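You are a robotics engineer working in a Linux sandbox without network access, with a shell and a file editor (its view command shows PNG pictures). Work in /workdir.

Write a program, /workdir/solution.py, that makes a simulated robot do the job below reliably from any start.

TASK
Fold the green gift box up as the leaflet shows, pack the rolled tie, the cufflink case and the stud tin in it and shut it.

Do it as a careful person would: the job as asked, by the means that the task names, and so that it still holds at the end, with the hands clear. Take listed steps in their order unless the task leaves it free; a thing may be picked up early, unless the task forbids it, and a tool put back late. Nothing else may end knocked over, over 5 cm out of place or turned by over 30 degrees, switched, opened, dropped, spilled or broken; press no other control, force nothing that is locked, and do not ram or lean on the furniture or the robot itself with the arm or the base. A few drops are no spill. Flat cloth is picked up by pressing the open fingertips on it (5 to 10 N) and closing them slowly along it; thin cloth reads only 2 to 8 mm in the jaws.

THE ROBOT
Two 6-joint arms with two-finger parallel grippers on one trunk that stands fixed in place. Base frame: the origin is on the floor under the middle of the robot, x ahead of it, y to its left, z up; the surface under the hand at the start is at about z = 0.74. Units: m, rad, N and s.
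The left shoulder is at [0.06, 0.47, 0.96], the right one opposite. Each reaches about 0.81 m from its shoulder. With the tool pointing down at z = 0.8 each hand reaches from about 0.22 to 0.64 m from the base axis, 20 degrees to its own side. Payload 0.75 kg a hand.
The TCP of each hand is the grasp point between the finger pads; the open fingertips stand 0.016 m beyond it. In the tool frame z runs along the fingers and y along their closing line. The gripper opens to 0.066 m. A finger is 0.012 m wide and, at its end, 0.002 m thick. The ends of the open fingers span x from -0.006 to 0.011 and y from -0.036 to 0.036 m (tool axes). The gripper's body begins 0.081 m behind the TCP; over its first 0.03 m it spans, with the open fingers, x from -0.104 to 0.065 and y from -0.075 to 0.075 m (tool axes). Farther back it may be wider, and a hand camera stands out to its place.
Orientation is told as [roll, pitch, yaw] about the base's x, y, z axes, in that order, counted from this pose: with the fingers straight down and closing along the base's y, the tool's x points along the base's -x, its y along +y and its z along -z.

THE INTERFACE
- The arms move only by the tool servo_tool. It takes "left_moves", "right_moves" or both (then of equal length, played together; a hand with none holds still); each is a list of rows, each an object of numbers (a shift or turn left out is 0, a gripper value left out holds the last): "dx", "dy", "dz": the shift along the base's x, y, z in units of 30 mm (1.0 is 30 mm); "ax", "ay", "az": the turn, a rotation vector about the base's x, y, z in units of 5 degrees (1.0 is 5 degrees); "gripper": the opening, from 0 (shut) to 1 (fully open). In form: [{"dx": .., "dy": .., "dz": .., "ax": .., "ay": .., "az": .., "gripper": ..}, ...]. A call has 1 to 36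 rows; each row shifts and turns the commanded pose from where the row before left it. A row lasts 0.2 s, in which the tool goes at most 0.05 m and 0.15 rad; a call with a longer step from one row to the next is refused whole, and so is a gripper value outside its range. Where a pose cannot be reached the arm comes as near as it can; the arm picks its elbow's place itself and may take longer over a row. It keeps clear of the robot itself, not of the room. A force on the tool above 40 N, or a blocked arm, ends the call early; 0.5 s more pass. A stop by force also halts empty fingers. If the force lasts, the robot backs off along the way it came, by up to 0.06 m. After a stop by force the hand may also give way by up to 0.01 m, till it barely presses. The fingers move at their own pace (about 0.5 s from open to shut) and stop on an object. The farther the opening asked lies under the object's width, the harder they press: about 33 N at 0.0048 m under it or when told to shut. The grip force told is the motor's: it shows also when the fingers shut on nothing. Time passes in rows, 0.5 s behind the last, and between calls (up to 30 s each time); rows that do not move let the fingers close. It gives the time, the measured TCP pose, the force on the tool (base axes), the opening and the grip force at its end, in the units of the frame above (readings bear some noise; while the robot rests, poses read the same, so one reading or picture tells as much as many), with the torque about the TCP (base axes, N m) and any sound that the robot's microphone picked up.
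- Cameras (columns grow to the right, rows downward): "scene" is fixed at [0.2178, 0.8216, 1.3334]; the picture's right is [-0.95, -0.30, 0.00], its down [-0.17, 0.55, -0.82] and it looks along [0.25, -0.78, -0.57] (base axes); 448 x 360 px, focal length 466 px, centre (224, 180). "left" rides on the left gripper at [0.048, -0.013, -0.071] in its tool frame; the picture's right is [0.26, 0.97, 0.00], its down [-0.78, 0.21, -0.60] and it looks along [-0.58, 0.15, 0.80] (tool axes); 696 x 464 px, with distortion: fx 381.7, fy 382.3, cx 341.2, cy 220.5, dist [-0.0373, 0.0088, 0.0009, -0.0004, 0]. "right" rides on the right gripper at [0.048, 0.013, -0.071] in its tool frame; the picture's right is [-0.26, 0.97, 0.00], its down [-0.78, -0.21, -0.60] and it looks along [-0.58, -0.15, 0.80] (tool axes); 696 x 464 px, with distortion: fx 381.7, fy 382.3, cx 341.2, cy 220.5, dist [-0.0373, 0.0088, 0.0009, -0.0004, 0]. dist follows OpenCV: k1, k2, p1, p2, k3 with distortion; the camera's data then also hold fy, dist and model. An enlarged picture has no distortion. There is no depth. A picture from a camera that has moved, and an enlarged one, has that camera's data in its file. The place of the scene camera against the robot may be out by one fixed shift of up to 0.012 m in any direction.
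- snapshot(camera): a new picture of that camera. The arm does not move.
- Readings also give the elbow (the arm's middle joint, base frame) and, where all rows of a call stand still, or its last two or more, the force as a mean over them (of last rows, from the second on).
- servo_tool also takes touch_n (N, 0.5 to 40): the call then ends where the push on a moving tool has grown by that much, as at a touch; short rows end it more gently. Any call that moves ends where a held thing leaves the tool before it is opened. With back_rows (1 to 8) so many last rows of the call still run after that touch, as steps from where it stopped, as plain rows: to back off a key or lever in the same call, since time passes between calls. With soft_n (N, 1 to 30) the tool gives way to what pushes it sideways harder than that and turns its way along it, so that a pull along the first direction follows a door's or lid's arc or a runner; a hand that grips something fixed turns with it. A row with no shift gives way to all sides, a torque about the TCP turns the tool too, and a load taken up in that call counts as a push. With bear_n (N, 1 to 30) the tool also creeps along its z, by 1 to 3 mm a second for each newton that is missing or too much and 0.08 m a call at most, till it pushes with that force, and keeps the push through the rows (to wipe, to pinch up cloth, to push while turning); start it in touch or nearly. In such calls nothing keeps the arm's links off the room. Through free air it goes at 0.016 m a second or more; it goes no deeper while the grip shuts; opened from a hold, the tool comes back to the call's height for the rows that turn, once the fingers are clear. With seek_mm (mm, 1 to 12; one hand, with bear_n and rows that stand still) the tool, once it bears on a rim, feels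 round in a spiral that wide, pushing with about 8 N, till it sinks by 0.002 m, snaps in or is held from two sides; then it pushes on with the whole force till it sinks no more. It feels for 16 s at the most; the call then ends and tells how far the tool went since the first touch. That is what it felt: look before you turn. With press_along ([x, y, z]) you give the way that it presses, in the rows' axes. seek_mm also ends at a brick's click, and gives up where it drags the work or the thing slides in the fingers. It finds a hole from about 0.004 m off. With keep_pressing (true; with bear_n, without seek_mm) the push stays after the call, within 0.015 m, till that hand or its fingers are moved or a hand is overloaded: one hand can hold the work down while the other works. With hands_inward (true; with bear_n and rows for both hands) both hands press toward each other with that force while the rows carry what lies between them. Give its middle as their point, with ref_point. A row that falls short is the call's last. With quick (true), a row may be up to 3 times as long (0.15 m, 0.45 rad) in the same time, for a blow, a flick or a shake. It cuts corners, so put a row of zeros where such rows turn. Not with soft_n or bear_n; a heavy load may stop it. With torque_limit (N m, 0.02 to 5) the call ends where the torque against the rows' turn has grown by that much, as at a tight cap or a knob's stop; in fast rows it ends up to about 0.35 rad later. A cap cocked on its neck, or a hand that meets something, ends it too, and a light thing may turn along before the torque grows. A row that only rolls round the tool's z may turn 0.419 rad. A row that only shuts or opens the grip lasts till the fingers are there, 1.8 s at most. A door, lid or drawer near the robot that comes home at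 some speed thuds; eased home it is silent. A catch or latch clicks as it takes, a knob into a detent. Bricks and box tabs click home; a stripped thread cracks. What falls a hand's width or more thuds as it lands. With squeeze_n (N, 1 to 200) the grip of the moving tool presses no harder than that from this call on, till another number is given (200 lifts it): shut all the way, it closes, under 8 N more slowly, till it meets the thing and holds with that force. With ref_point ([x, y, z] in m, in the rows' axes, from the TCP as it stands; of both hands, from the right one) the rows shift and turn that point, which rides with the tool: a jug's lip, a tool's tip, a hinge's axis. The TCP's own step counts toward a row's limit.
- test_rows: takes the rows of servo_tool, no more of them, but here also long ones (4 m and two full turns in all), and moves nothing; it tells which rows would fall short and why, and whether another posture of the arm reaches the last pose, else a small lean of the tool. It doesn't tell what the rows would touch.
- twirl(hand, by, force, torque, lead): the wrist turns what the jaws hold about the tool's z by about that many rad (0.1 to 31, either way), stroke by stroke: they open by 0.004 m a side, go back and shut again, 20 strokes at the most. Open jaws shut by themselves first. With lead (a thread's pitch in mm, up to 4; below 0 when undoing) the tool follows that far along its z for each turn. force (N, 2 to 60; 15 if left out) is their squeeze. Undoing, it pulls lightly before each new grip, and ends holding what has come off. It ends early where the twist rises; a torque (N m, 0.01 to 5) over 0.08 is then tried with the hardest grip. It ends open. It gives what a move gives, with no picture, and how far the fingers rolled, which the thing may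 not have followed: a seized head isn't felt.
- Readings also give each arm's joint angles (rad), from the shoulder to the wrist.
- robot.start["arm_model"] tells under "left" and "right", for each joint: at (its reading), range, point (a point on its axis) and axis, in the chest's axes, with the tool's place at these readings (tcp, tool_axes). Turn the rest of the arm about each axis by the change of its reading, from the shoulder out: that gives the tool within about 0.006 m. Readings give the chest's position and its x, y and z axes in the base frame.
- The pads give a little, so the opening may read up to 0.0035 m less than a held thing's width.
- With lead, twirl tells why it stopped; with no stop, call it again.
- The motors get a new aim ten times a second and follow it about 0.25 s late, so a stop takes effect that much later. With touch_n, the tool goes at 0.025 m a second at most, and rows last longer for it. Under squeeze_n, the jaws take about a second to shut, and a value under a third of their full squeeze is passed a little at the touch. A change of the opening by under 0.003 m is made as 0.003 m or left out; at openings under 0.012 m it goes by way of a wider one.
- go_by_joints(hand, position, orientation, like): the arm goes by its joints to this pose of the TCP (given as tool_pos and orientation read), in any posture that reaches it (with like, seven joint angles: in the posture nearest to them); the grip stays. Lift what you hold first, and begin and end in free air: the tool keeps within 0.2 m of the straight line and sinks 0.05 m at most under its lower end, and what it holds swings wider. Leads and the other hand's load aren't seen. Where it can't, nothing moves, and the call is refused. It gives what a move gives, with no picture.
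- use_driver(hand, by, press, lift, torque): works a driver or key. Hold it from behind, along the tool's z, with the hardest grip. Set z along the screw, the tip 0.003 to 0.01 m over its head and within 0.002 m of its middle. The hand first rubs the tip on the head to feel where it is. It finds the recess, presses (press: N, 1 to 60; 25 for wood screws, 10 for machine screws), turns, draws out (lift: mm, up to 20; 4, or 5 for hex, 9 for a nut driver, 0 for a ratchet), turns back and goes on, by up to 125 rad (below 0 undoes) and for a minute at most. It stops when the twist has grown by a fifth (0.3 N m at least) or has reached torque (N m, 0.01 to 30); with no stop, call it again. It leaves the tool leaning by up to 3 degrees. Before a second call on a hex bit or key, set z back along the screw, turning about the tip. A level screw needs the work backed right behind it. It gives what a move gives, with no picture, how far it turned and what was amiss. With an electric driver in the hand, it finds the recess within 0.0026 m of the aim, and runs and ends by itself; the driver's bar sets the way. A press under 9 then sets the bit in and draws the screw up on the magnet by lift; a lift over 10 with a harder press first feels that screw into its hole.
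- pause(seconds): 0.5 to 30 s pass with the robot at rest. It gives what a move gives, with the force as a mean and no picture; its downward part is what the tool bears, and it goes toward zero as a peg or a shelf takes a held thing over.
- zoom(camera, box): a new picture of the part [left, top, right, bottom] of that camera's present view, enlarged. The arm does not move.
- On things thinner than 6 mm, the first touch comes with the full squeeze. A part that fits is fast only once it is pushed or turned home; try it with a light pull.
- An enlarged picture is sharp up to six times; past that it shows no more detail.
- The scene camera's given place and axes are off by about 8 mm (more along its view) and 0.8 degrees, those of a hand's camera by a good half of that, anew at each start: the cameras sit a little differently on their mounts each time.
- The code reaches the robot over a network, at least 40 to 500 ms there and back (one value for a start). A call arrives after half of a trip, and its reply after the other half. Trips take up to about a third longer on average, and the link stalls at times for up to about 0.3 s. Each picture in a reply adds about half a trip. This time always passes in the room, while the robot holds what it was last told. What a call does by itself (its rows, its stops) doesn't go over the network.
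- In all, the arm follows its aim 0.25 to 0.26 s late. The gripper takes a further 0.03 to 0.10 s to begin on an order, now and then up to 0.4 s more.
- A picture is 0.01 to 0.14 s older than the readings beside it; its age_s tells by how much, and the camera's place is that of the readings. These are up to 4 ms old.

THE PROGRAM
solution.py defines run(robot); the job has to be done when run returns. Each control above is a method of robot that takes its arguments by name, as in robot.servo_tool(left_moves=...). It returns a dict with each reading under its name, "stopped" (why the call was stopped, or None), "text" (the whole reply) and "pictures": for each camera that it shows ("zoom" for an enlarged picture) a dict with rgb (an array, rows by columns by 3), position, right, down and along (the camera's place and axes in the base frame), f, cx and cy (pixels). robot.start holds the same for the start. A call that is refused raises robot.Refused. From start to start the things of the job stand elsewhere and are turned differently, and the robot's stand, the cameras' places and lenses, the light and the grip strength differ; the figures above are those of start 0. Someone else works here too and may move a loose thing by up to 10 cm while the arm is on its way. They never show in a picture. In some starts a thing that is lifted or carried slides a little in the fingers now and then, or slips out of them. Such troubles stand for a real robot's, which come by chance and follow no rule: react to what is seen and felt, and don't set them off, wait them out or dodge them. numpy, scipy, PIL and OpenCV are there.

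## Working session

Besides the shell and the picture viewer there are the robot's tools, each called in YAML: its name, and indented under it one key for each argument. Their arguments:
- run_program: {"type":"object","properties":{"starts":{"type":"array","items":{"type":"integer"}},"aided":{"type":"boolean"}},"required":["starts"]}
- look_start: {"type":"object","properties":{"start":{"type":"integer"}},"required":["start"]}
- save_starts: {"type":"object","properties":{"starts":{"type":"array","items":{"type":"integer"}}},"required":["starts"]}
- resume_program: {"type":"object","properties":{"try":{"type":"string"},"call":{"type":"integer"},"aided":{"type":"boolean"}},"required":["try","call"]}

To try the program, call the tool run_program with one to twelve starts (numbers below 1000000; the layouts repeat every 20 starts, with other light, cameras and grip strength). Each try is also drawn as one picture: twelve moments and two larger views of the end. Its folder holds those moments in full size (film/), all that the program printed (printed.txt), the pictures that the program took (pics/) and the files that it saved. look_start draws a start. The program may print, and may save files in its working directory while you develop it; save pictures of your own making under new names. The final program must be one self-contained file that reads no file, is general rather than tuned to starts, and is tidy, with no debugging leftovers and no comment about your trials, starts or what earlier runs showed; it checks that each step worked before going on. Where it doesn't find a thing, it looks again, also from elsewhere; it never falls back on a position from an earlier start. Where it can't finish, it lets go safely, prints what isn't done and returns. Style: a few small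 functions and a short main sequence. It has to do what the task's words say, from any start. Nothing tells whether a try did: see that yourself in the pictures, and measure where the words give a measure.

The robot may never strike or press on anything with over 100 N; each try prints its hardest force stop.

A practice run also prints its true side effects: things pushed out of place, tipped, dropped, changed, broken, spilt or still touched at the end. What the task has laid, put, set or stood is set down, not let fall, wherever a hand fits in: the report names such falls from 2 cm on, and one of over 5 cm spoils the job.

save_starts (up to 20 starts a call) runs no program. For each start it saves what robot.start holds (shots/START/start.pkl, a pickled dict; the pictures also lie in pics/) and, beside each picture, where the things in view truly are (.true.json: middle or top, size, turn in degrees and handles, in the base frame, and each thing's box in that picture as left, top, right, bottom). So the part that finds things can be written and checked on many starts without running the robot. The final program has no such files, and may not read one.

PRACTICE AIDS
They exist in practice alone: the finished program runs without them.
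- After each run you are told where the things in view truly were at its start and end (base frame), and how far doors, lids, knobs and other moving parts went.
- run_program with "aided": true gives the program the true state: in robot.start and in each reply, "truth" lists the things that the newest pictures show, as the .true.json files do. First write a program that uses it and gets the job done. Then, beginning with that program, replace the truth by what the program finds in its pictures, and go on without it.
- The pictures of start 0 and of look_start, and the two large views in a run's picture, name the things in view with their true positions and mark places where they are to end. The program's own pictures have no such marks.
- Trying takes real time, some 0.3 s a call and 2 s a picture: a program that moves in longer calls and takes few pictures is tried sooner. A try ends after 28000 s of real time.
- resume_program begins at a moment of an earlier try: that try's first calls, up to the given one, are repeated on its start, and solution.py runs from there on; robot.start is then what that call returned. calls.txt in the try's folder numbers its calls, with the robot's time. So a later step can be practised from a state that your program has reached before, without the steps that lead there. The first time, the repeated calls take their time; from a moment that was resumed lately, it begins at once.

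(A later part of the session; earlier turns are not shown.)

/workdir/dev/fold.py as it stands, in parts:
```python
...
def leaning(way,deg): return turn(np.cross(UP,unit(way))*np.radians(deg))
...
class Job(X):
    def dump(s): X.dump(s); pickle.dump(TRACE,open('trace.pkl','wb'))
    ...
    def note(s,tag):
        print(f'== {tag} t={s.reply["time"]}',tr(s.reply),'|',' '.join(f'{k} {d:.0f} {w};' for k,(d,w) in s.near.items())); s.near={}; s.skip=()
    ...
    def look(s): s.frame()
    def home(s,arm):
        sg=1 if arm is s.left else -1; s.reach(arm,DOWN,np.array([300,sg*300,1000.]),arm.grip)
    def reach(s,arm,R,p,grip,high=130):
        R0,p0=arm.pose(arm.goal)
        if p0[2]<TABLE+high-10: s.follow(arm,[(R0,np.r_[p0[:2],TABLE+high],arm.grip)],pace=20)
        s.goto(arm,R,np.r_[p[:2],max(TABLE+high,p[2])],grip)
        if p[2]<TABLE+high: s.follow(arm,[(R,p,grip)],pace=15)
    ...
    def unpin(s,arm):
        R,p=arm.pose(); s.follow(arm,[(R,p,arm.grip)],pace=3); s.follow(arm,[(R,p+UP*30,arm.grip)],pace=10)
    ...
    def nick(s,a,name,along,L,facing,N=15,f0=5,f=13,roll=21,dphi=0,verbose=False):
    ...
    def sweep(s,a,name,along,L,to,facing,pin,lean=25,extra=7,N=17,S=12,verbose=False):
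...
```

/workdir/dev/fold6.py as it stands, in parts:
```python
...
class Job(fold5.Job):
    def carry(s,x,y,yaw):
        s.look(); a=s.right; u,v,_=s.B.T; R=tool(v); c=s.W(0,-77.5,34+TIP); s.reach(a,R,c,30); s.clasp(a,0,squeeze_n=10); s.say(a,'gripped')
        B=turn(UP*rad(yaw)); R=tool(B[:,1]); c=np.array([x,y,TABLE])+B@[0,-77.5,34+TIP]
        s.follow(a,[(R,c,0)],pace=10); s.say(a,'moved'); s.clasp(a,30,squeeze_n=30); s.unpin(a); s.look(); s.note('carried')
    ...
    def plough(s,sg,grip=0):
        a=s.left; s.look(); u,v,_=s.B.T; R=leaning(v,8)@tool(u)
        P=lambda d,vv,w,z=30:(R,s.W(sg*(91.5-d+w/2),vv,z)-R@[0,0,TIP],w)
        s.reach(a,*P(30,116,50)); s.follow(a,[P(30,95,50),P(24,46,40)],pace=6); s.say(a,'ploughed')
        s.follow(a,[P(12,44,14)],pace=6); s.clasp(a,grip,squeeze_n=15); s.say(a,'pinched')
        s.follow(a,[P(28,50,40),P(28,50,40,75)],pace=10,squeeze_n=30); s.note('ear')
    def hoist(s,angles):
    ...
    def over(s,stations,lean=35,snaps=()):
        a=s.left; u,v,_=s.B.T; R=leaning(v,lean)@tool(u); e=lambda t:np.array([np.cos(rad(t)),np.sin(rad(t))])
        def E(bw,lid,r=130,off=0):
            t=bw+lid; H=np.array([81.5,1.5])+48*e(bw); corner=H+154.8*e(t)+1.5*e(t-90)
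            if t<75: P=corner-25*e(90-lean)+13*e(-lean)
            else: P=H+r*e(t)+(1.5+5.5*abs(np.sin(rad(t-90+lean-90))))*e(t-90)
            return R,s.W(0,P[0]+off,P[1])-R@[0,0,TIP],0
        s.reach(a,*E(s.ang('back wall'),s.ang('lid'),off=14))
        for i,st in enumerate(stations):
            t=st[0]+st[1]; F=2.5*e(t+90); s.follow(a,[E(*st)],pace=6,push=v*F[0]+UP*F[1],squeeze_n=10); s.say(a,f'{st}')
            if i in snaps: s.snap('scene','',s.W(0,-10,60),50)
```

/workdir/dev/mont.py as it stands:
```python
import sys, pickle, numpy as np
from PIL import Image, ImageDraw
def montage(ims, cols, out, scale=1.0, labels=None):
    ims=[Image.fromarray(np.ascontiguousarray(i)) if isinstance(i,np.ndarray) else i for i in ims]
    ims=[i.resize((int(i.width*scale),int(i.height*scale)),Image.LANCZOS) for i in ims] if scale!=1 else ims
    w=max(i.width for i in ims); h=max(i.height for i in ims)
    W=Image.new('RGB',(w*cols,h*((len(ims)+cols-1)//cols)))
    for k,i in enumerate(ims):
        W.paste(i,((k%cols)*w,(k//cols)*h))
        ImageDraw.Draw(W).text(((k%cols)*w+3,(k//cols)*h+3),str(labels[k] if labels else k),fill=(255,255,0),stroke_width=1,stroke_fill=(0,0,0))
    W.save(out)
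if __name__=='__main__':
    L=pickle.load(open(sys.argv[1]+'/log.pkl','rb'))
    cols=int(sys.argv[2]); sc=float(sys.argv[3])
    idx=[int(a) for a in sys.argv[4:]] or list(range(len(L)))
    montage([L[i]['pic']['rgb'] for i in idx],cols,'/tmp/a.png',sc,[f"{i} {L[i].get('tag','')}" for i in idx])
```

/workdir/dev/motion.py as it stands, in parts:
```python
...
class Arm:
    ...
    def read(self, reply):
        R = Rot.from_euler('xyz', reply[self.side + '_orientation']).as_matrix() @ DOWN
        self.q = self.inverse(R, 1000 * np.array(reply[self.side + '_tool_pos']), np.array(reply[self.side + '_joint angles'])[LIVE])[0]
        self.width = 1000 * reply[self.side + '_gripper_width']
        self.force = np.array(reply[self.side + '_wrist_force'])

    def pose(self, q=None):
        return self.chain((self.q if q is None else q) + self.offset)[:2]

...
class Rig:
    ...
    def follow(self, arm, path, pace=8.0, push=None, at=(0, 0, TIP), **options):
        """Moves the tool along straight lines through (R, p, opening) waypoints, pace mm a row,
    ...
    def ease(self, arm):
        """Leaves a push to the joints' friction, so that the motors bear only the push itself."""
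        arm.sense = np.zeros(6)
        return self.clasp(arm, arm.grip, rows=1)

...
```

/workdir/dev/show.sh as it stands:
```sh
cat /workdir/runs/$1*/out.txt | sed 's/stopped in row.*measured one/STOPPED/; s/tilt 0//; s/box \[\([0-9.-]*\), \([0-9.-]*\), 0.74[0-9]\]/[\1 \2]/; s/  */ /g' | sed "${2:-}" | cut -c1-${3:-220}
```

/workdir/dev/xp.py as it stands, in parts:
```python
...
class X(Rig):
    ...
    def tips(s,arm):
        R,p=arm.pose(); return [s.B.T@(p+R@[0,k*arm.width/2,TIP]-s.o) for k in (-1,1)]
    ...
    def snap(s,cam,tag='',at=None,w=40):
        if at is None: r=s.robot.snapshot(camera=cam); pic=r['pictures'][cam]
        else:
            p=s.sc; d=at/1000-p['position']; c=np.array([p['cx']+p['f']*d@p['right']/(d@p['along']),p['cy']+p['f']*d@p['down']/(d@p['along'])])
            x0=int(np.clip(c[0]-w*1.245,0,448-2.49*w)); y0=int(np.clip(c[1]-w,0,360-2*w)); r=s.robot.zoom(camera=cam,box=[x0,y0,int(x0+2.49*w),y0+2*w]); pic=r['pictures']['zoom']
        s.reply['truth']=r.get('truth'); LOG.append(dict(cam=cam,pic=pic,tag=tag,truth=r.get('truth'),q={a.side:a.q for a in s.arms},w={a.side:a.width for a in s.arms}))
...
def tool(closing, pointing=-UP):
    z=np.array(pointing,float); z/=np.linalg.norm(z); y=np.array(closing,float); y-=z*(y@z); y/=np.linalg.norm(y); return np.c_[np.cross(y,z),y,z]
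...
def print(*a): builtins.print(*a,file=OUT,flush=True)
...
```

```bash
cd /workdir; sh dev/show.sh 059 's/[LR]Fe=[0-9.]* //g; s/[FI]W=[0-9.]* //g;s/WT=[0-9.]* //g'; python3 dev/mont.py runs/059_start18 3 0.9; tail -1 runs/059_start18/calls.txt
```

```text
gripped [ -2.2 -85. 30.8] [ -2.3 -75.8 30.8] w 9.2 g 9 F [-0.2 0.4 6. ] | [0.333 -0.011] 2.0 LS=90.1 RS=91.2 LBe=95.5 RBe=95.2 BW=13.5 LW=94.0 Fl=94.6 
moved [ 1.7 -61.5 33.6] [ 1.9 -52.3 33.5] w 9.2 g 9 F [ -7. -11.4 2.3] | [0.338 0.012] 0.0 tilt 1 LS=90.1 RS=91.2 LBe=95.5 RBe=95.2 BW=13.5 LW=94.0 Fl=94.6 
== carried t=1404.2 [0.338 0.012] 0.0 LS=90.1 RS=91.2 LBe=95.4 RBe=95.2 BW=13.2 LW=94.0 Fl=94.6 | 
backstop [ 1.7 -87.2 35.2] [ 1.7 -87.2 35.2] w 0.0 g 15 F [-6. -5.8 3.9] | [0.338 0.012] 0.0 LS=90.1 RS=91.2 LBe=95.4 RBe=95.2 BW=13.2 LW=94.0 Fl=94.6 
(25, 0) [ 2.1 267.6 58.4] [ 2.1 267.6 58.4] w 0.0 g 16 F [-3.1 9.6 -3.9] | box [0.338, 0.009, 0.755] -1.0 tilt 9 LS=90.1 RS=91.2 RBe=95.0 Lid=4.3 LW=94.0 RW=90.7 Fl=94.5 
(45, 0) [ 0.7 223.8 117.8] [ 0.7 223.8 117.8] w 0.0 g 15 F [-1.2 4.5 -4.8] | box [0.336, 0.007, 0.759] -1.0 tilt 12 LS=90.1 RS=91.2 RBe=94.9 Lid=26.1 LW=94.0 RW=90.7 Fl=94.5 
(70, 0) [ -2.6 149.5 158.8] [ -2.6 149.5 158.8] w 0.0 g 16 F [-7.7 5.6 -0.9] | box [0.333, 0.019, 0.759] 1.0 tilt 13 LS=90.1 RS=91.2 BW=31.2 Lid=31.3 LW=94.0 RW=90.7 Fl=94.5 
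(90, 0, 135) [ -3. 88.1 177.2] [ -3. 88.1 177.2] w 0.0 g 16 F [-7.5 8.6 -0.3] | box [0.329, 0.02, 0.807] 2.0 tilt 43 RS=91.2 LBe=95.0 RBe=94.7 BW=27.4 Lid=24.1 LW=94.0 RW=90.7 
(90, 15, 130) [ -3. 53.1 167.2] [ -3. 53.1 167.2] w 0.0 g 15 F [-6.2 8.5 -0.2] | box [0.326, 0.008, 0.809] 7.0 tilt 57 LS=90.1 RS=91.2 LBe=95.0 RBe=94.8 BW=22.9 Lid=22.0 RW=90.7 
(90, 30, 125) [ -3.5 23.7 148.3] [ -3.5 23.7 148.3] w 0.0 g 16 F [-6.5 8.3 -0.2] | box [0.327, -0.003, 0.815] 7.0 tilt 66 LS=90.1 RS=91.2 LBe=95.0 RBe=94.8 BW=22.9 Lid=22.0 RW=90.7 
(90, 45, 120) [ -4.3 0.6 123.7] [ -4.3 0.6 123.7] w 0.0 g 16 F [-6.4 8.9 2.4] | box [0.327, -0.034, 0.811] 4.0 tilt 59 LS=90.1 RS=91.2 LBe=95.0 RBe=94.7 BW=24.4 Lid=23.7 RW=90.7 
(90, 60, 120) [ -5. -17.5 96.9] [ -5. -17.5 96.9] w 0.0 g 16 F [-6.3 9.5 2.1] | box [0.328, -0.042, 0.815] 4.0 tilt 66 LS=90.1 RS=91.2 LBe=95.0 RBe=94.7 BW=24.7 Lid=23.9 RW=90.7 
(90, 70, 120) [ -5.2 -24.7 78. ] [ -5.2 -24.7 78. ] w 0.0 g 16 F [-6.2 8.9 3.4] | box [0.328, -0.048, 0.818] 4.0 tilt 71 LS=90.1 RS=91.2 LBe=95.0 RBe=94.7 BW=24.7 Lid=23.9 RW=90.7 
(90, 76, 120) [ -4.3 -28.8 66.7] [ -4.3 -28.8 66.7] w 0.0 g 16 F [-6. 8.8 2.6] | box [0.329, -0.053, 0.819] 4.0 tilt 74 LS=90.1 RS=91.2 LBe=95.0 RBe=94.7 BW=24.6 Lid=23.9 RW=90.7 
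(90, 82, 120) [ -4.7 -30.9 54.6] [ -4.7 -30.9 54.6] w 0.0 g 15 F [-6.4 9. 3.3] | box [0.329, -0.059, 0.821] 4.0 tilt 78 LS=90.1 RS=91.2 LBe=95.0 RBe=94.7 BW=24.5 Lid=24.0 RW=90.7 
(90, 90, 120) [ -4.4 -32.1 38.2] [ -4.4 -32.1 38.2] w 0.0 g 16 F [-4.6 7.5 5. ] | box [0.329, -0.059, 0.821] 4.0 tilt 78 LS=90.1 RS=91.2 LBe=95.0 RBe=94.7 BW=24.4 Lid=24.0 RW=90.7 
pressed [-16.5 -15.8 4. ] [-16.5 -15.8 4. ] w 0.0 g 16 F [ 3.7 -2.1 4.3] | box [0.329, -0.059, 0.821] 4.0 tilt 78 LS=90.1 RS=91.2 LBe=95.0 RBe=94.7 BW=23.2 Lid=24.0 RW=90.7 
up 20 [ -9.6 -26.3 44.4] [ -9.6 -26.3 44.4] w 0.0 g 16 F [ 0. 0.2 -5.2] | box [0.329, -0.059, 0.821] 4.0 tilt 79 LS=90.1 RS=91.2 LBe=95.0 RBe=94.7 BW=22.7 Lid=23.9 RW=90.7 
up [-10. -28.3 74.1] [-10. -28.3 74.1] w 0.0 g 15 F [-1.4 2. -6.7] | box [0.329, -0.059, 0.821] 4.0 tilt 78 LS=90.1 RS=91.2 LBe=95.0 RBe=94.7 BW=22.7 Lid=23.9 RW=90.7 
== shut t=1465.1 box [0.329, -0.059, 0.821] 4.0 tilt 78 LS=90.1 RS=91.2 LBe=95.0 RBe=94.7 BW=22.7 Lid=23.9 RW=90.7 | l-card 13 finger/flap; hands 9 d405/d405;
648 1465.4 s zoom
```

View /tmp/a.png

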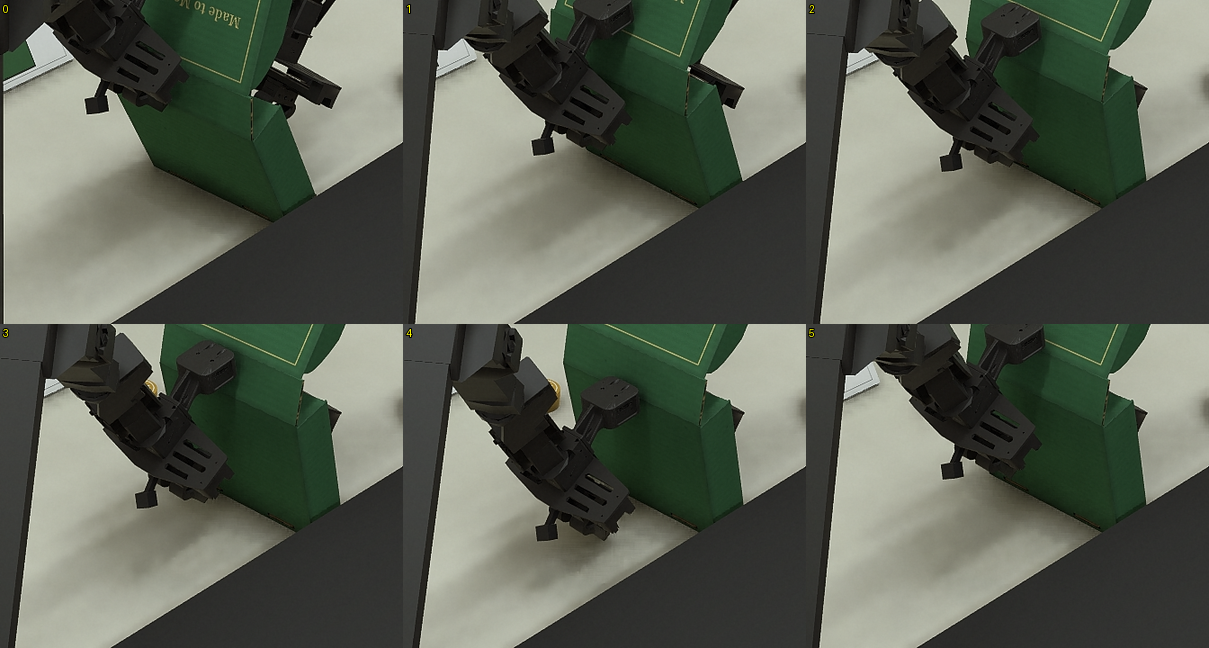

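```bash
cd /workdir
sed -i 's/a=s.left; u,v,_=s.B.T; R=leaning(v,lean)@tool(u); e=/a=s.left; u,v,_=s.B.T; R=leaning(v,lean)@tool(-u); e=/' dev/fold6.py
cat >> dev/fold6.py <<'EOF'
    def pinv(s,uv,z,lean,N=17):
        a=s.right; s.look(); u,v,_=s.B.T; R=leaning(-v,lean)@tool(v); p=s.W(*uv,z)-R@[0,0,TIP]
        s.reach(a,R,p+UP*8,0); s.follow(a,[(R,p,0)],pace=3,push=-UP*N,squeeze_n=10); s.ease(a); s.say(a,'pinned')
EOF
cat > solution.py <<'EOF'
import sys,os; sys.path.insert(0,'/workdir/dev')
from fold6 import *
def run(robot):
    r=Job(robot); L,R=r.left,r.right; u,v,_=r.B.T; R.grip=R.width; L.grip=L.width
    r.pinv((0,5),3,20,20)
    r.over([(25,0),(45,0),(70,0),(88,0,135),(70,0),(40,0)]); Q,p=L.pose(); r.follow(L,[(Q,p+v*30+UP*30,0)]); r.note('raised'); r.unpin(R)
    r.pinv((0,-78.5),51,30,15)
    r.over([(60,0),(75,0),(90,0,135),(90,15,130),(90,30,125),(90,45,120),(90,60,120),(90,70,120),(90,76,120),(90,82,120),(90,90,120)],snaps=(4,7,9,10))
    Q,p=L.pose(); r.follow(L,[(Q,p,0)],pace=3,push=-UP*12); r.say(L,'pressed'); r.snap('scene','',r.W(0,-10,60),50)
    r.follow(L,[(Q,p+UP*20,0)],pace=3); r.say(L,'up 20'); r.unpin(L); r.say(L,'up'); r.note('shut'); r.snap('scene','',r.W(0,-10,60),50)
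    r.dump()
EOF
```

```text
(no output)
```

resume_program:
  try: "057_start18"
  call: 612
  aided: true

```text
start 18: the program ran to its end; ended at 1475 s after 43 calls; force stops 1, the hardest at 40 N; side effects: gift box roll is still touched; gift box lid is still touched; picture: runs/060_start18/film.png
truly, at the start (base frame, m): green gift box middle [0.387, 0.006, 0.741], turned -13.0 degrees; rolled tie middle [0.572, -0.323, 0.757], turned 171.0 degrees; green gift box inside top [0.387, 0.007, 0.743], turned -13.0 degrees; cufflink case middle [0.317, -0.36, 0.753], turned 135.0 degrees; stud tin middle [0.565, -0.128, 0.751], turned -126.0 degrees; green gift box left side middle [0.274, 0.033, 0.741], turned to 0.0 degrees (shut 90.0, open 0.0); green gift box left front ear middle [0.25, -0.072, 0.741], turned to -0.0 degrees (shut 90.0, open 0.0); green gift box left back ear middle [0.299, 0.135, 0.741], turned to 0.0 degrees (shut 90.0, open 0.0); green gift box inner wall middle [0.35, -0.15, 0.741], turned to 0.0 degrees (shut 90.0, open 0.0); green gift box front wall middle [0.362, -0.097, 0.741], turned to -0.0 degrees (shut 90.0, open 0.0); green gift box back wall middle [0.411, 0.109, 0.741], turned to -0.0 degrees (shut 90.0, open 0.0); green gift box wall top middle [0.356, -0.124, 0.741], turned to -0.0 degrees (shut 90.0, open 0.0); green gift box right side middle [0.499, -0.021, 0.741], turned to 0.0 degrees (shut 90.0, open 0.0); green gift box left lid wing middle [0.333, 0.234, 0.741], turned to 0.0 degrees (shut 90.0, open 0.0); green gift box right front ear middle [0.474, -0.125, 0.741], turned to -0.0 degrees (shut 90.0, open 0.0); green gift box lid middle [0.434, 0.207, 0.741], turned to 0.0 degrees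 (shut 90.0, open 0.0)
truly, at the end (base frame, m): green gift box middle [0.332, -0.014, 0.742], turned 1.0 degrees; rolled tie middle [0.572, -0.323, 0.757], turned 171.0 degrees; green gift box inside top [0.332, -0.012, 0.743], turned 1.0 degrees; cufflink case middle [0.317, -0.36, 0.753], turned 135.0 degrees; stud tin middle [0.565, -0.128, 0.751], turned -126.0 degrees; green gift box wall top middle [0.334, -0.092, 0.789], turned to 94.1 degrees (shut 90.0, open 0.0); green gift box lid flap middle [0.333, -0.067, 0.854], turned to 88.0 degrees (shut 90.0, open 0.0); green gift box front wall middle [0.334, -0.096, 0.766], turned to 89.4 degrees (shut 90.0, open 0.0); green gift box inner wall middle [0.334, -0.088, 0.765], turned to 85.0 degrees (shut 90.0, open 0.0); green gift box lid middle [0.332, 0.009, 0.83], turned to 64.9 degrees (shut 90.0, open 0.0); green gift box right front ear middle [0.395, -0.091, 0.765], turned to 89.6 degrees (shut 90.0, open 0.0); green gift box right lid wing middle [0.419, -0.002, 0.816], turned to 90.7 degrees (shut 90.0, open 0.0); green gift box left lid wing middle [0.247, -0.005, 0.816], turned to 94.0 degrees (shut 90.0, open 0.0); green gift box left side middle [0.241, -0.015, 0.766], turned to 90.1 degrees (shut 90.0, open 0.0); green gift box right side middle [0.423, -0.012, 0.766], turned to 91.2 degrees (shut 90.0, open 0.0); green gift box back wall middle [0.331, 0.071, 0.765], turned to 83.0 degrees (shut 90.0, open 0.0)
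truly, parts that move: green gift box left side turns from 90 (shut) to 0 (open) degrees: 0 at the start, 0 to 90.1 on the way, 90.1 at the end; green gift box left front ear turns from 90 (shut) to 0 (open) degrees: -0 at the start, -0 to -0 on the way, -0 at the end; green gift box left back ear turns from 90 (shut) to 0 (open) degrees: 0 at the start, 0 to 95.5 on the way, 95.5 at the end; green gift box inner wall turns from 90 (shut) to 0 (open) degrees: 0 at the start, 0 to 85.2 on the way, 85 at the end; green gift box front wall turns from 90 (shut) to 0 (open) degrees: -0 at the start, -0 to 90.6 on the way, 89.4 at the end; green gift box back wall turns from 90 (shut) to 0 (open) degrees: -0 at the start, -0 to 91.5 on the way, 83 at the end; green gift box wall top turns from 90 (shut) to 0 (open) degrees: -0 at the start, -0 to 94.3 on the way, 94.1 at the end; green gift box right side turns from 90 (shut) to 0 (open) degrees: 0 at the start, 0 to 91.2 on the way, 91.2 at the end
```

```bash
cd /workdir; sh dev/show.sh 060 's/[LR]Fe=[0-9.]* //g; s/[FI]W=[0-9.]* //g;s/WT=[0-9.]* //g;s/[LR]S=[0-9.]* //g'; python3 dev/mont.py runs/060_start18 3 0.9; tail -1 runs/060_start18/calls.txt
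```

```text
pinned [-0.6 -1.5 2.9] [-0.6 -1.5 2.9] w 0.0 g 15 F [-2. -8.3 21.4] | [0.332 -0.011] 2.0 LBe=95.5 RBe=95.2 BW=13.5 Lid=-1.0 Fl=94.6 
(25, 0) [ 1.6 271.7 58.6] [ 1.6 271.7 58.6] w 0.0 g 15 F [-7.4 24.7 1.5] | [0.333 -0.012] 1.0 LBe=95.5 RBe=95.2 BW=21.9 Lid=-1.0 Fl=94.6 
(45, 0) [ 2.5 222.3 120.6] [ 2.5 222.3 120.6] w 0.0 g 15 F [ 1. 4.2 -4.5] | [0.333 -0.013] 1.0 LBe=95.5 RBe=95.2 BW=15.3 Lid=37.9 Fl=94.6 
(70, 0) [ -2.6 147.7 159.8] [ -2.6 147.7 159.8] w 0.0 g 16 F [-7.2 7.7 -0.5] | [0.333 -0.013] 1.0 LBe=95.5 RBe=95.2 BW=42.2 Lid=38.2 Fl=94.6 
(88, 0, 135) [ -2.4 94.3 177.8] [ -2.4 94.3 177.8] w 0.0 g 16 F [-7.2 8.8 -0.8] | [0.333 -0.013] 1.0 LBe=95.5 RBe=95.2 BW=56.8 Lid=42.0 Fl=94.6 
(70, 0) [ -1.4 147.2 162.9] [ -1.4 147.2 162.9] w 0.0 g 16 F [ 7.7 -7. -2. ] | [0.333 -0.013] 1.0 LBe=95.5 RBe=95.2 BW=46.2 Lid=33.5 Fl=94.6 
(40, 0) [ -2. 232.9 102.9] [ -2. 232.9 102.9] w 0.0 g 16 F [ 2.2 -0.9 4.5] | [0.333 -0.012] 1.0 LBe=95.5 RBe=95.2 BW=24.7 Lid=19.7 Fl=94.6 
== raised t=1427.3 [0.333 -0.012] 1.0 LBe=95.5 RBe=95.2 BW=20.8 Lid=17.3 Fl=94.6 | r-card 13 rail/top; l-card 9 finger/flap;
pinned [ -3.5 -82. 50.3] [ -3.5 -82. 50.3] w 0.0 g 16 F [-7.8 -7.9 15.8] | [0.331 -0.013] 1.0 LBe=95.5 Lid=17.2 LW=94.0 RW=90.7 Fl=94.6 
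(60, 0) [ 2. 179.5 150.3] [ 2. 179.5 150.3] w 0.0 g 16 F [-0.5 0.9 -7.1] | [0.331 -0.013] 1.0 BW=39.8 Lid=27.8 LW=94.0 RW=90.7 Fl=94.5 
(75, 0) [ 1. 132.8 169.6] [ 1. 132.8 169.6] w 0.0 g 16 F [-7.6 7.3 -2. ] | [0.331 -0.013] 1.0 BW=50.4 Lid=34.9 LW=94.0 RW=90.7 Fl=94.5 
(90, 0, 135) [ 0.9 86.7 180.5] [ 0.9 86.7 180.5] w 0.0 g 16 F [-8. 8. -1.1] | [0.331 -0.013] 1.0 BW=61.3 Lid=39.6 LW=94.0 RW=90.7 Fl=94.5 
(90, 15, 130) [ 0.9 52.1 170.9] [ 0.9 52.1 170.9] w 0.0 g 16 F [-6.4 9.6 1.1] | [0.331 -0.013] 1.0 BW=72.8 Lid=39.6 LW=94.0 RW=90.7 Fl=94.5 
(90, 30, 125) [ 0.6 22. 152.6] [ 0.6 22. 152.6] w 0.0 g 16 F [-6.8 9.7 1. ] | [0.331 -0.013] 1.0 BW=83.8 Lid=40.5 LW=94.0 RW=90.7 Fl=94.5 
(90, 45, 120) [ 0.3 -1. 127.7] [ 0.3 -1. 127.7] w 0.0 g 15 F [-6.1 10.7 3. ] | [0.331 -0.013] 1.0 BW=90.7 Lid=46.8 LW=94.0 RW=90.7 Fl=94.5 
(90, 60, 120) [ 0.3 -19.3 101.3] [ 0.3 -19.3 101.3] w 0.0 g 15 F [-5.8 10.8 3.1] | [0.331 -0.013] 1.0 BW=90.7 Lid=62.5 LW=94.0 RW=90.7 Fl=94.5 
(90, 70, 120) [ 0.3 -27.2 81.8] [ 0.3 -27.2 81.8] w 0.0 g 15 F [-5.8 10.2 4.8] | [0.331 -0.013] 1.0 BW=90.7 Lid=73.3 LW=94.0 RW=90.7 Fl=94.5 
(90, 76, 120) [ 1.7 -31.3 80.9] [ 1.7 -31.3 80.9] w 0.0 g 16 F [-8. 17.7 15.8] | [0.332 -0.013] 1.0 BW=91.0 Lid=73.8 LW=94.0 RW=90.7 Fl=95.0 
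(90, 82, 120) [ 4.3 -35.5 81.6] [ 4.3 -35.5 81.6] w 0.0 g 16 F [-12.3 26.1 23.2] | [0.332 -0.013] 1.0 BW=91.5 Lid=73.3 LW=94.0 RW=90.7 Fl=95.6 
STOP [ 6.8 -38.4 83.1] [ 6.7 -38.4 83.1] w 0.1 g 0 F [-1.4 2.3 -0.2] STOPPED | [0.332 -0.014] 1.0 BW=90.7 Lid=74.2 LW=94.0 RW=90.7 Fl=94.2 
(90, 90, 120) [ 6.8 -38.4 83.1] [ 6.7 -38.4 83.1] w 0.1 g 0 F [-1.4 2.3 -0.2] STOPPED | [0.332 -0.014] 1.0 BW=90.7 Lid=74.2 LW=94.0 RW=90.7 Fl=94.2 
pressed [ 6.6 -36.3 82.3] [ 6.5 -36.3 82.3] w 0.1 g 0 F [ 5.3 -4.6 20.2] | [0.332 -0.014] 1.0 BW=87.7 Lid=77.4 LW=94.0 RW=90.7 Fl=90.2 
up 20 [ 6.7 -36.2 97.5] [ 6.7 -36.2 97.5] w 0.0 g 0 F [-1.3 1.4 -5.7] | [0.332 -0.014] 1.0 BW=87.9 Lid=70.7 LW=94.0 RW=90.7 Fl=88.0 
up [ 6.7 -37. 127.1] [ 6.7 -37. 127.1] w 0.0 g 0 F [-0.9 1.8 -6.9] | [0.332 -0.014] 1.0 BW=83.1 Lid=65.1 LW=94.0 RW=90.7 Fl=88.0 
== shut t=1474.2 [0.332 -0.014] 1.0 BW=83.1 Lid=65.1 LW=94.0 RW=90.7 Fl=88.0 | r-card 13 rail/top; l-card 5 finger/lid;
655 1474.5 s zoom
```

View /tmp/a.png

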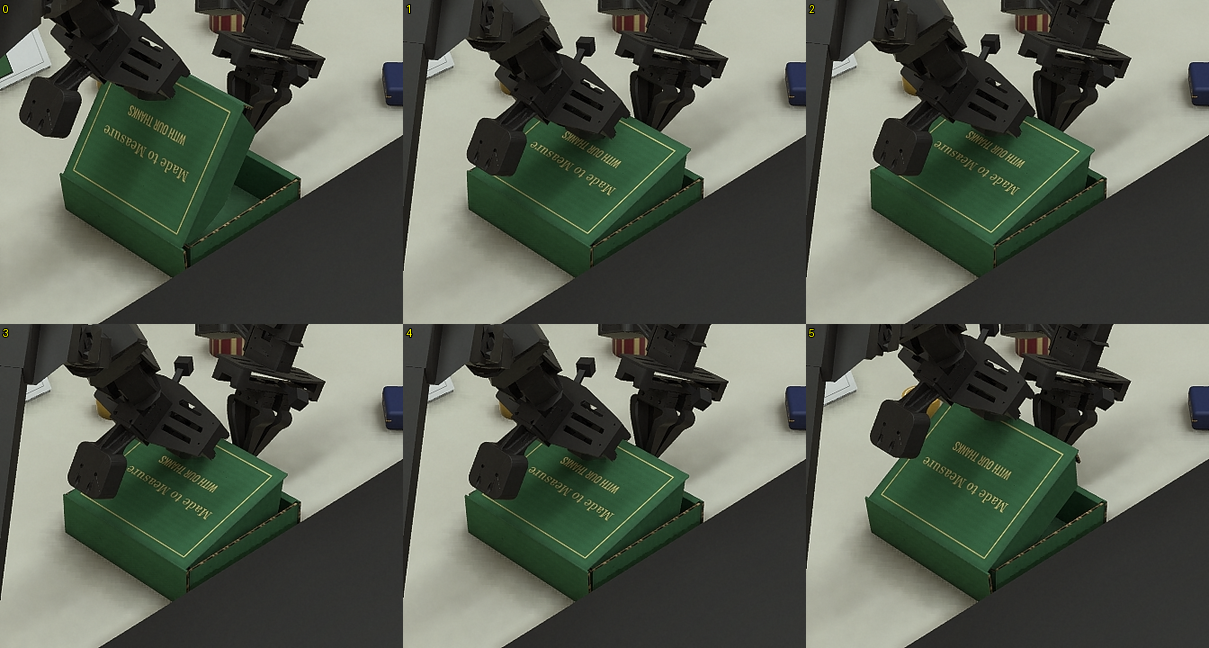

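```bash
cd /workdir
cat > solution.py <<'EOF'
import sys,os; sys.path.insert(0,'/workdir/dev')
from fold6 import *
def run(robot):
    r=Job(robot); L,R=r.left,r.right; u,v,_=r.B.T; R.grip=0; L.grip=0
    Ql=leaning(v,35)@tool(-u); Qr=leaning(-v,30)@tool(v); e=lambda t:np.array([np.cos(rad(t)),np.sin(rad(t))])
    def E(lid,rr=120):
        P=np.array([81,49.7])+rr*e(90+lid)+4.7*e(lid); return Ql,r.W(0,*P)-Ql@[0,0,TIP],0
    F=lambda vv,z:(Qr,r.W(0,vv,z)-Qr@[0,0,TIP],0)
    r.follow(R,[F(-88,61)],pace=5); r.say(R,'aside')
    r.follow(L,[E(60),E(75)],pace=5,push=-UP*2); r.say(L,'75')
    r.follow(R,[F(-68,61)],pace=3,push=v*2); r.say(R,'tucked'); r.snap('scene','',r.W(0,-30,60),40)
    r.follow(L,[E(80)],pace=3,push=-UP*3); r.say(L,'80')
    r.follow(R,[F(-95,65),F(-120,110)],pace=6); r.say(R,'away')
    r.follow(L,[E(85)],pace=3,push=-UP*3); r.say(L,'85')
    r.follow(L,[E(90)],pace=3,push=-UP*3); r.say(L,'90'); r.snap('scene','',r.W(0,-30,60),40)
    r.follow(L,[E(90)],pace=3,push=-UP*12); r.say(L,'pressed'); r.snap('scene','',r.W(0,-30,60),40)
    r.follow(L,[E(90),E(85)],pace=3); r.say(L,'up'); r.follow(L,[E(60)],pace=5); r.say(L,'up'); r.note('shut'); r.snap('scene','',r.W(0,-30,60),40)
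    r.robot.pause(seconds=30); r.snap('scene','',r.W(0,-30,60),40); r.note('later')
    r.dump()
EOF
```

```text
(no output)
```

resume_program:
  try: "060_start18"
  call: 654
  aided: true

```text
start 18: the program ran to its end; ended at 1529 s after 16 calls; force stops 1, the hardest at 40 N; side effects: gift box lid is still touched; picture: runs/061_start18/film.png
truly, at the start (base frame, m): green gift box middle [0.387, 0.006, 0.741], turned -13.0 degrees; rolled tie middle [0.572, -0.323, 0.757], turned 171.0 degrees; green gift box inside top [0.387, 0.007, 0.743], turned -13.0 degrees; cufflink case middle [0.317, -0.36, 0.753], turned 135.0 degrees; stud tin middle [0.565, -0.128, 0.751], turned -126.0 degrees; green gift box left side middle [0.274, 0.033, 0.741], turned to 0.0 degrees (shut 90.0, open 0.0); green gift box left front ear middle [0.25, -0.072, 0.741], turned to -0.0 degrees (shut 90.0, open 0.0); green gift box left back ear middle [0.299, 0.135, 0.741], turned to 0.0 degrees (shut 90.0, open 0.0); green gift box inner wall middle [0.35, -0.15, 0.741], turned to 0.0 degrees (shut 90.0, open 0.0); green gift box front wall middle [0.362, -0.097, 0.741], turned to -0.0 degrees (shut 90.0, open 0.0); green gift box back wall middle [0.411, 0.109, 0.741], turned to -0.0 degrees (shut 90.0, open 0.0); green gift box wall top middle [0.356, -0.124, 0.741], turned to -0.0 degrees (shut 90.0, open 0.0); green gift box right side middle [0.499, -0.021, 0.741], turned to 0.0 degrees (shut 90.0, open 0.0); green gift box left lid wing middle [0.333, 0.234, 0.741], turned to 0.0 degrees (shut 90.0, open 0.0); green gift box right front ear middle [0.474, -0.125, 0.741], turned to -0.0 degrees (shut 90.0, open 0.0); green gift box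 lid middle [0.434, 0.207, 0.741], turned to 0.0 degrees (shut 90.0, open 0.0)
truly, at the end (base frame, m): green gift box middle [0.332, -0.013, 0.742], turned 1.0 degrees; rolled tie middle [0.572, -0.323, 0.757], turned 171.0 degrees; green gift box inside top [0.332, -0.011, 0.743], turned 1.0 degrees; cufflink case middle [0.317, -0.36, 0.753], turned 135.0 degrees; stud tin middle [0.565, -0.128, 0.751], turned -126.0 degrees; green gift box lid flap middle [0.333, -0.065, 0.853], turned to 94.1 degrees (shut 90.0, open 0.0); green gift box lid middle [0.332, 0.009, 0.83], turned to 65.0 degrees (shut 90.0, open 0.0); green gift box wall top middle [0.333, -0.092, 0.789], turned to 94.1 degrees (shut 90.0, open 0.0); green gift box left lid wing middle [0.246, -0.004, 0.816], turned to 93.7 degrees (shut 90.0, open 0.0); green gift box right lid wing middle [0.419, -0.002, 0.816], turned to 90.7 degrees (shut 90.0, open 0.0); green gift box front wall middle [0.333, -0.095, 0.766], turned to 89.4 degrees (shut 90.0, open 0.0); green gift box inner wall middle [0.333, -0.088, 0.765], turned to 85.1 degrees (shut 90.0, open 0.0); green gift box right front ear middle [0.395, -0.091, 0.765], turned to 89.6 degrees (shut 90.0, open 0.0); green gift box right side middle [0.423, -0.012, 0.766], turned to 91.2 degrees (shut 90.0, open 0.0); green gift box left side middle [0.241, -0.014, 0.766], turned to 90.1 degrees (shut 90.0, open 0.0); green gift box back wall middle [0.331, 0.071, 0.765], turned to 83.0 degrees (shut 90.0, open 0.0)
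truly, parts that move: green gift box left side turns from 90 (shut) to 0 (open) degrees: 0 at the start, 0 to 90.1 on the way, 90.1 at the end; green gift box left front ear turns from 90 (shut) to 0 (open) degrees: -0 at the start, -0 to -0 on the way, -0 at the end; green gift box left back ear turns from 90 (shut) to 0 (open) degrees: 0 at the start, 0 to 95.5 on the way, 95.5 at the end; green gift box inner wall turns from 90 (shut) to 0 (open) degrees: 0 at the start, 0 to 85.2 on the way, 85.1 at the end; green gift box front wall turns from 90 (shut) to 0 (open) degrees: -0 at the start, -0 to 90.6 on the way, 89.4 at the end; green gift box back wall turns from 90 (shut) to 0 (open) degrees: -0 at the start, -0 to 91.5 on the way, 83 at the end; green gift box wall top turns from 90 (shut) to 0 (open) degrees: -0 at the start, -0 to 94.3 on the way, 94.1 at the end; green gift box right side turns from 90 (shut) to 0 (open) degrees: 0 at the start, 0 to 91.2 on the way, 91.2 at the end
```

```bash
cd /workdir; sh dev/show.sh 061 's/[LR]Fe=[0-9.]* //g; s/[FI]W=[0-9.]* //g;s/WT=[0-9.]* //g;s/[LR]S=[0-9.]* //g'; python3 dev/mont.py runs/061_start18 3 0.9; tail -1 runs/061_start18/calls.txt
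```

```text
aside [ -1.2 -89.4 56.4] [ -1.2 -89.4 56.4] w 0.0 g 16 F [ 7.2 7.6 -6.2] | [0.332 -0.014] 1.0 BW=83.0 Lid=64.7 LW=94.0 RW=90.7 Fl=88.0 
75 [ 0.5 -34.9 98.4] [ 0.5 -34.9 98.4] w 0.0 g 0 F [-5.9 9. 2.1] | [0.333 -0.016] 1.0 BW=85.0 Lid=73.2 LW=93.7 RW=90.7 Fl=88.0 
tucked [ 0.3 -66.8 62. ] [ 0.3 -66.8 62. ] w 0.0 g 15 F [-6.9 -7.3 2.6] | [0.333 -0.016] 1.0 BW=85.2 Lid=73.0 LW=93.7 RW=90.7 Fl=104.3 
80 [ 0.4 -37.3 86.8] [ 0.4 -37.3 86.8] w 0.0 g 0 F [-5.5 10.2 3.2] | [0.333 -0.015] 1.0 BW=85.8 Lid=77.8 LW=93.7 RW=90.7 Fl=107.0 
away [ 1.8 -119.7 111. ] [ 1.8 -119.7 111. ] w 0.0 g 16 F [ 7. 6.4 -5.3] | [0.333 -0.015] 1.0 BW=86.6 Lid=77.0 LW=93.7 RW=90.7 Fl=94.7 
85 [ 0. -38.9 77.1] [ 0. -38.9 77.1] w 0.0 g 0 F [-5.9 7.2 4.1] | [0.333 -0.015] 1.0 BW=87.6 Lid=80.2 LW=93.7 RW=90.7 Fl=94.7 
90 [ -0. -39.9 67.9] [ -0. -39.9 67.9] w 0.0 g 0 F [-5.3 7.5 3.8] | [0.333 -0.015] 1.0 BW=87.7 Lid=84.6 LW=93.7 RW=90.7 Fl=94.6 
pressed [ -6.7 -29.2 46.2] [ -6.7 -29.2 46.2] w 0.0 g 0 F [ 1.6 -1.4 5.2] | [0.331 -0.011] 0.0 BW=88.0 Lid=94.6 LW=93.7 RW=90.7 Fl=94.5 
up [ 0.5 -40.3 79.3] [ 0.5 -40.3 79.3] w 0.0 g 0 F [ 7.7 -10.5 -4.4] | [0.332 -0.013] 1.0 BW=86.2 Lid=81.1 LW=93.7 RW=90.7 Fl=94.1 
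up [ -0.1 -17.3 110.5] [ -0.1 -17.3 110.5] w 0.0 g 0 F [ 6.8 -11.4 -3.4] | [0.332 -0.013] 1.0 BW=83.5 Lid=66.8 LW=93.7 RW=90.7 Fl=94.1 
== shut t=1497.6 [0.332 -0.013] 1.0 BW=83.5 Lid=66.8 LW=93.7 RW=90.7 Fl=94.1 | l-card 5 finger/lid; r-card 13 finger/flap; hands 13 cam/rail;
== later t=1497.6 [0.332 -0.013] 1.0 BW=83.0 Lid=65.1 LW=93.7 RW=90.7 Fl=94.1 | 
670 1529.1 s zoom
```

View /tmp/a.png

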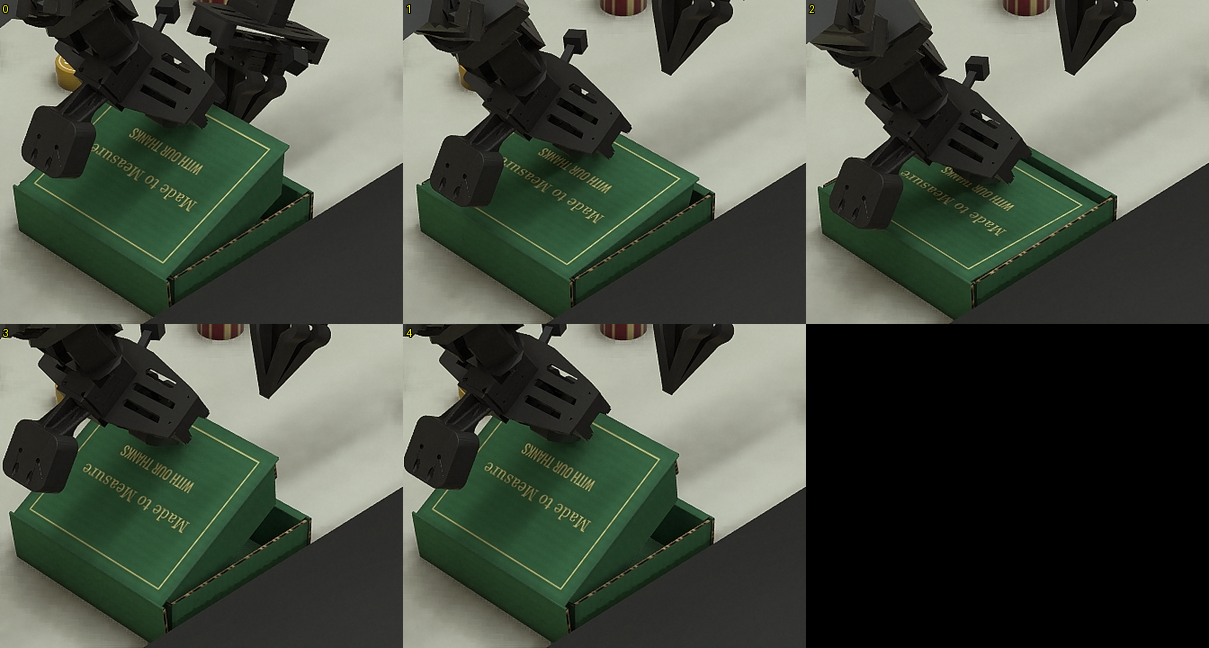

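```bash
cd /workdir
python3 - <<'EOF'
s=open('/workdir/dev/fold6.py').read()
s=s.replace("R=leaning(v,8)@tool(u)","R=leaning(v,18)@tool(-u)").replace("s.follow(a,[P(28,50,40),P(28,50,40,75)],pace=10,squeeze_n=30)","s.follow(a,[P(28,50,40),P(28,75,40,85)],pace=10,squeeze_n=30)")
s+='''
    def corner(s,bw,lid,lap,off=0,lean=35):
        u,v,_=s.B.T; R=leaning(v,lean)@tool(-u); e=lambda t:np.array([np.cos(rad(t)),np.sin(rad(t))]); t=bw+lid
        P=np.array([81.5,1.5])+48*e(bw)+153.3*e(t)-lap*e(90-lean)+(7+0.36*lap+off)*e(-lean)
        return R,s.W(0,*P)-R@[0,0,TIP],0
    def face(s,bw,lid,r,lean=35):
        u,v,_=s.B.T; R=leaning(v,lean)@tool(-u); e=lambda t:np.array([np.cos(rad(t)),np.sin(rad(t))]); t=bw+lid
        P=np.array([81.5,1.5])+48*e(bw)+r*e(t)+(1.5+5.5*abs(np.cos(rad(t-90+lean))))*e(t-90)
        return R,s.W(0,*P)-R@[0,0,TIP],0
    def lift_lid(s):
        a=s.left; v=s.B[:,1]; bw,lid=s.ang('back wall'),s.ang('lid'); n=lambda t:UP*np.cos(rad(t))-v*np.sin(rad(t))
        s.reach(a,*s.corner(bw,lid,30,14)); s.follow(a,[s.corner(bw,lid,30,-1)],pace=3,push=-v*2,squeeze_n=10); s.say(a,'touched')
        for k in np.linspace(0,1,6)[1:]:
            b,l=bw+(80-bw)*k,lid+(8-lid)*k; s.follow(a,[s.corner(b,l,30-14*k)],pace=6,push=2*n(b+l)); s.say(a,f'lift {b:.0f} {l:.0f}')
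'''
open('/workdir/dev/fold6.py','w').write(s)
EOF
cat > solution.py <<'EOF'
import sys,os; sys.path.insert(0,'/workdir/dev')
from fold6 import *
def run(robot):
    r=Job(robot); L,R=r.left,r.right; R.grip=R.width; L.grip=L.width
    r.nick(L,'flap',0,39.4,U,f=14); r.sweep(L,'flap',0,39.4,105,U,(0,160),lean=30,S=11); r.home(L)
    r.carry(340,-10,0); r.pinv((0,-15),3,22,15)
    r.plough(1); r.plough(-1); r.unpin(R); r.home(L)
    r.pinv((0,8),3,20,20); r.hoist((25,55))
    r.lift_lid(); u,v,_=r.B.T; r.follow(L,[r.corner(60,8,16),r.corner(35,5,10,25)],pace=10); r.note('raised'); r.unpin(R); r.home(R); r.home(L); print('calls',r.calls)
    r.pinv((0,-78.5),51,35,15); u,v,_=r.B.T
    Qr=leaning(-v,30)@tool(v); F=lambda vv,z:(Qr,r.W(0,vv,z)-Qr@[0,0,TIP],0)
    r.lift_lid()
    for st in ((90,10,135),(90,25,118),(90,42,105)): r.follow(L,[r.face(*st)],pace=6); r.say(L,st)
    r.follow(R,[F(-85,60),F(-115,66)],pace=6); r.say(R,'aside')
    for st in ((90,55,100),(89,71,100)): r.follow(L,[r.face(*st)],pace=6); r.say(L,st)
    r.snap('scene','',r.W(0,-30,60),40)
    for p in ((-95,65),(-82,58),(-68,55)): r.follow(R,[F(*p)],pace=3); r.say(R,p)
    r.snap('scene','',r.W(0,-30,60),40)
    r.follow(L,[r.face(87,82,100)],pace=3,push=-UP*3); r.say(L,'80')
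    r.follow(R,[F(-95,60),F(-120,110)],pace=6); r.say(R,'away')
    r.follow(L,[r.face(88,92,100)],pace=3,push=-UP*2); r.say(L,'90'); r.snap('scene','',r.W(0,-30,60),40)
    r.follow(L,[r.face(88,80,100)],pace=3); r.say(L,'up'); r.follow(L,[r.face(88,50,100)],pace=5); r.say(L,'up'); r.note('shut'); r.snap('scene','',r.W(0,-30,60),40)
    r.robot.pause(seconds=30); r.snap('scene','',r.W(0,-30,60),40); r.note('later')
    r.dump()
EOF
```

```text
(no output)
```

resume_program:
  try: "054_start18"
  call: 519
  aided: true

```text
start 18: the program ran to its end; ended at 1496 s after 125 calls; force stops 2, the hardest at 50 N; side effects: none; picture: runs/062_start18/film.png
truly, at the start (base frame, m): green gift box middle [0.387, 0.006, 0.741], turned -13.0 degrees; rolled tie middle [0.572, -0.323, 0.757], turned 171.0 degrees; green gift box inside top [0.387, 0.007, 0.743], turned -13.0 degrees; cufflink case middle [0.317, -0.36, 0.753], turned 135.0 degrees; stud tin middle [0.565, -0.128, 0.751], turned -126.0 degrees; green gift box left side middle [0.274, 0.033, 0.741], turned to 0.0 degrees (shut 90.0, open 0.0); green gift box left front ear middle [0.25, -0.072, 0.741], turned to -0.0 degrees (shut 90.0, open 0.0); green gift box left back ear middle [0.299, 0.135, 0.741], turned to 0.0 degrees (shut 90.0, open 0.0); green gift box inner wall middle [0.35, -0.15, 0.741], turned to 0.0 degrees (shut 90.0, open 0.0); green gift box front wall middle [0.362, -0.097, 0.741], turned to -0.0 degrees (shut 90.0, open 0.0); green gift box back wall middle [0.411, 0.109, 0.741], turned to -0.0 degrees (shut 90.0, open 0.0); green gift box wall top middle [0.356, -0.124, 0.741], turned to -0.0 degrees (shut 90.0, open 0.0); green gift box right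 side middle [0.499, -0.021, 0.741], turned to 0.0 degrees (shut 90.0, open 0.0); green gift box left lid wing middle [0.333, 0.234, 0.741], turned to 0.0 degrees (shut 90.0, open 0.0); green gift box right front ear middle [0.474, -0.125, 0.741], turned to -0.0 degrees (shut 90.0, open 0.0); green gift box lid middle [0.434, 0.207, 0.741], turned to 0.0 degrees (shut 90.0, open 0.0)
truly, at the end (base frame, m): green gift box middle [0.349, -0.003, 0.741], turned 0.0 degrees; rolled tie middle [0.572, -0.323, 0.757], turned 171.0 degrees; green gift box inside top [0.349, -0.002, 0.743], turned 0.0 degrees; cufflink case middle [0.317, -0.36, 0.753], turned 135.0 degrees; green gift box wall top middle [0.348, -0.082, 0.79], turned to 83.7 degrees (shut 90.0, open 0.0); green gift box front wall middle [0.348, -0.085, 0.766], turned to 89.4 degrees (shut 90.0, open 0.0); green gift box inner wall middle [0.348, -0.078, 0.767], turned to 95.4 degrees (shut 90.0, open 0.0); green gift box right front ear middle [0.41, -0.082, 0.765], turned to 89.6 degrees (shut 90.0, open 0.0); green gift box left back ear middle [0.285, 0.072, 0.765], turned to 96.1 degrees (shut 90.0, open 0.0); green gift box right back ear middle [0.413, 0.072, 0.765], turned to 95.6 degrees (shut 90.0, open 0.0); green gift box left side middle [0.258, -0.003, 0.766], turned to 90.8 degrees (shut 90.0, open 0.0); green gift box right side middle [0.44, -0.004, 0.766], turned to 91.4 degrees (shut 90.0, open 0.0); green gift box back wall middle [0.349, 0.102, 0.745], turned to 7.2 degrees (shut 90.0, open 0.0); green gift box lid middle [0.35, 0.202, 0.753], turned to -2.9 degrees (shut 90.0, open 0.0); green gift box left lid wing middle [0.264, 0.205, 0.772], turned to 94.0 degrees (shut 90.0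, open 0.0); green gift box right lid wing middle [0.436, 0.204, 0.772], turned to 91.1 degrees (shut 90.0, open 0.0)
truly, parts that move: green gift box left side turns from 90 (shut) to 0 (open) degrees: 0 at the start, 0 to 90.8 on the way, 90.8 at the end; green gift box left front ear turns from 90 (shut) to 0 (open) degrees: -0 at the start, -0 to -0 on the way, -0 at the end; green gift box left back ear turns from 90 (shut) to 0 (open) degrees: 0 at the start, 0 to 172 on the way, 96.1 at the end; green gift box inner wall turns from 90 (shut) to 0 (open) degrees: 0 at the start, 0 to 100.6 on the way, 95.4 at the end; green gift box front wall turns from 90 (shut) to 0 (open) degrees: -0 at the start, -0 to 90.6 on the way, 89.4 at the end; green gift box back wall turns from 90 (shut) to 0 (open) degrees: -0 at the start, -0.1 to 53.8 on the way, 7.2 at the end; green gift box wall top turns from 90 (shut) to 0 (open) degrees: -0 at the start, -0 to 84.4 on the way, 83.7 at the end; green gift box right side turns from 90 (shut) to 0 (open) degrees: 0 at the start, 0 to 91.4 on the way, 91.4 at the end
```

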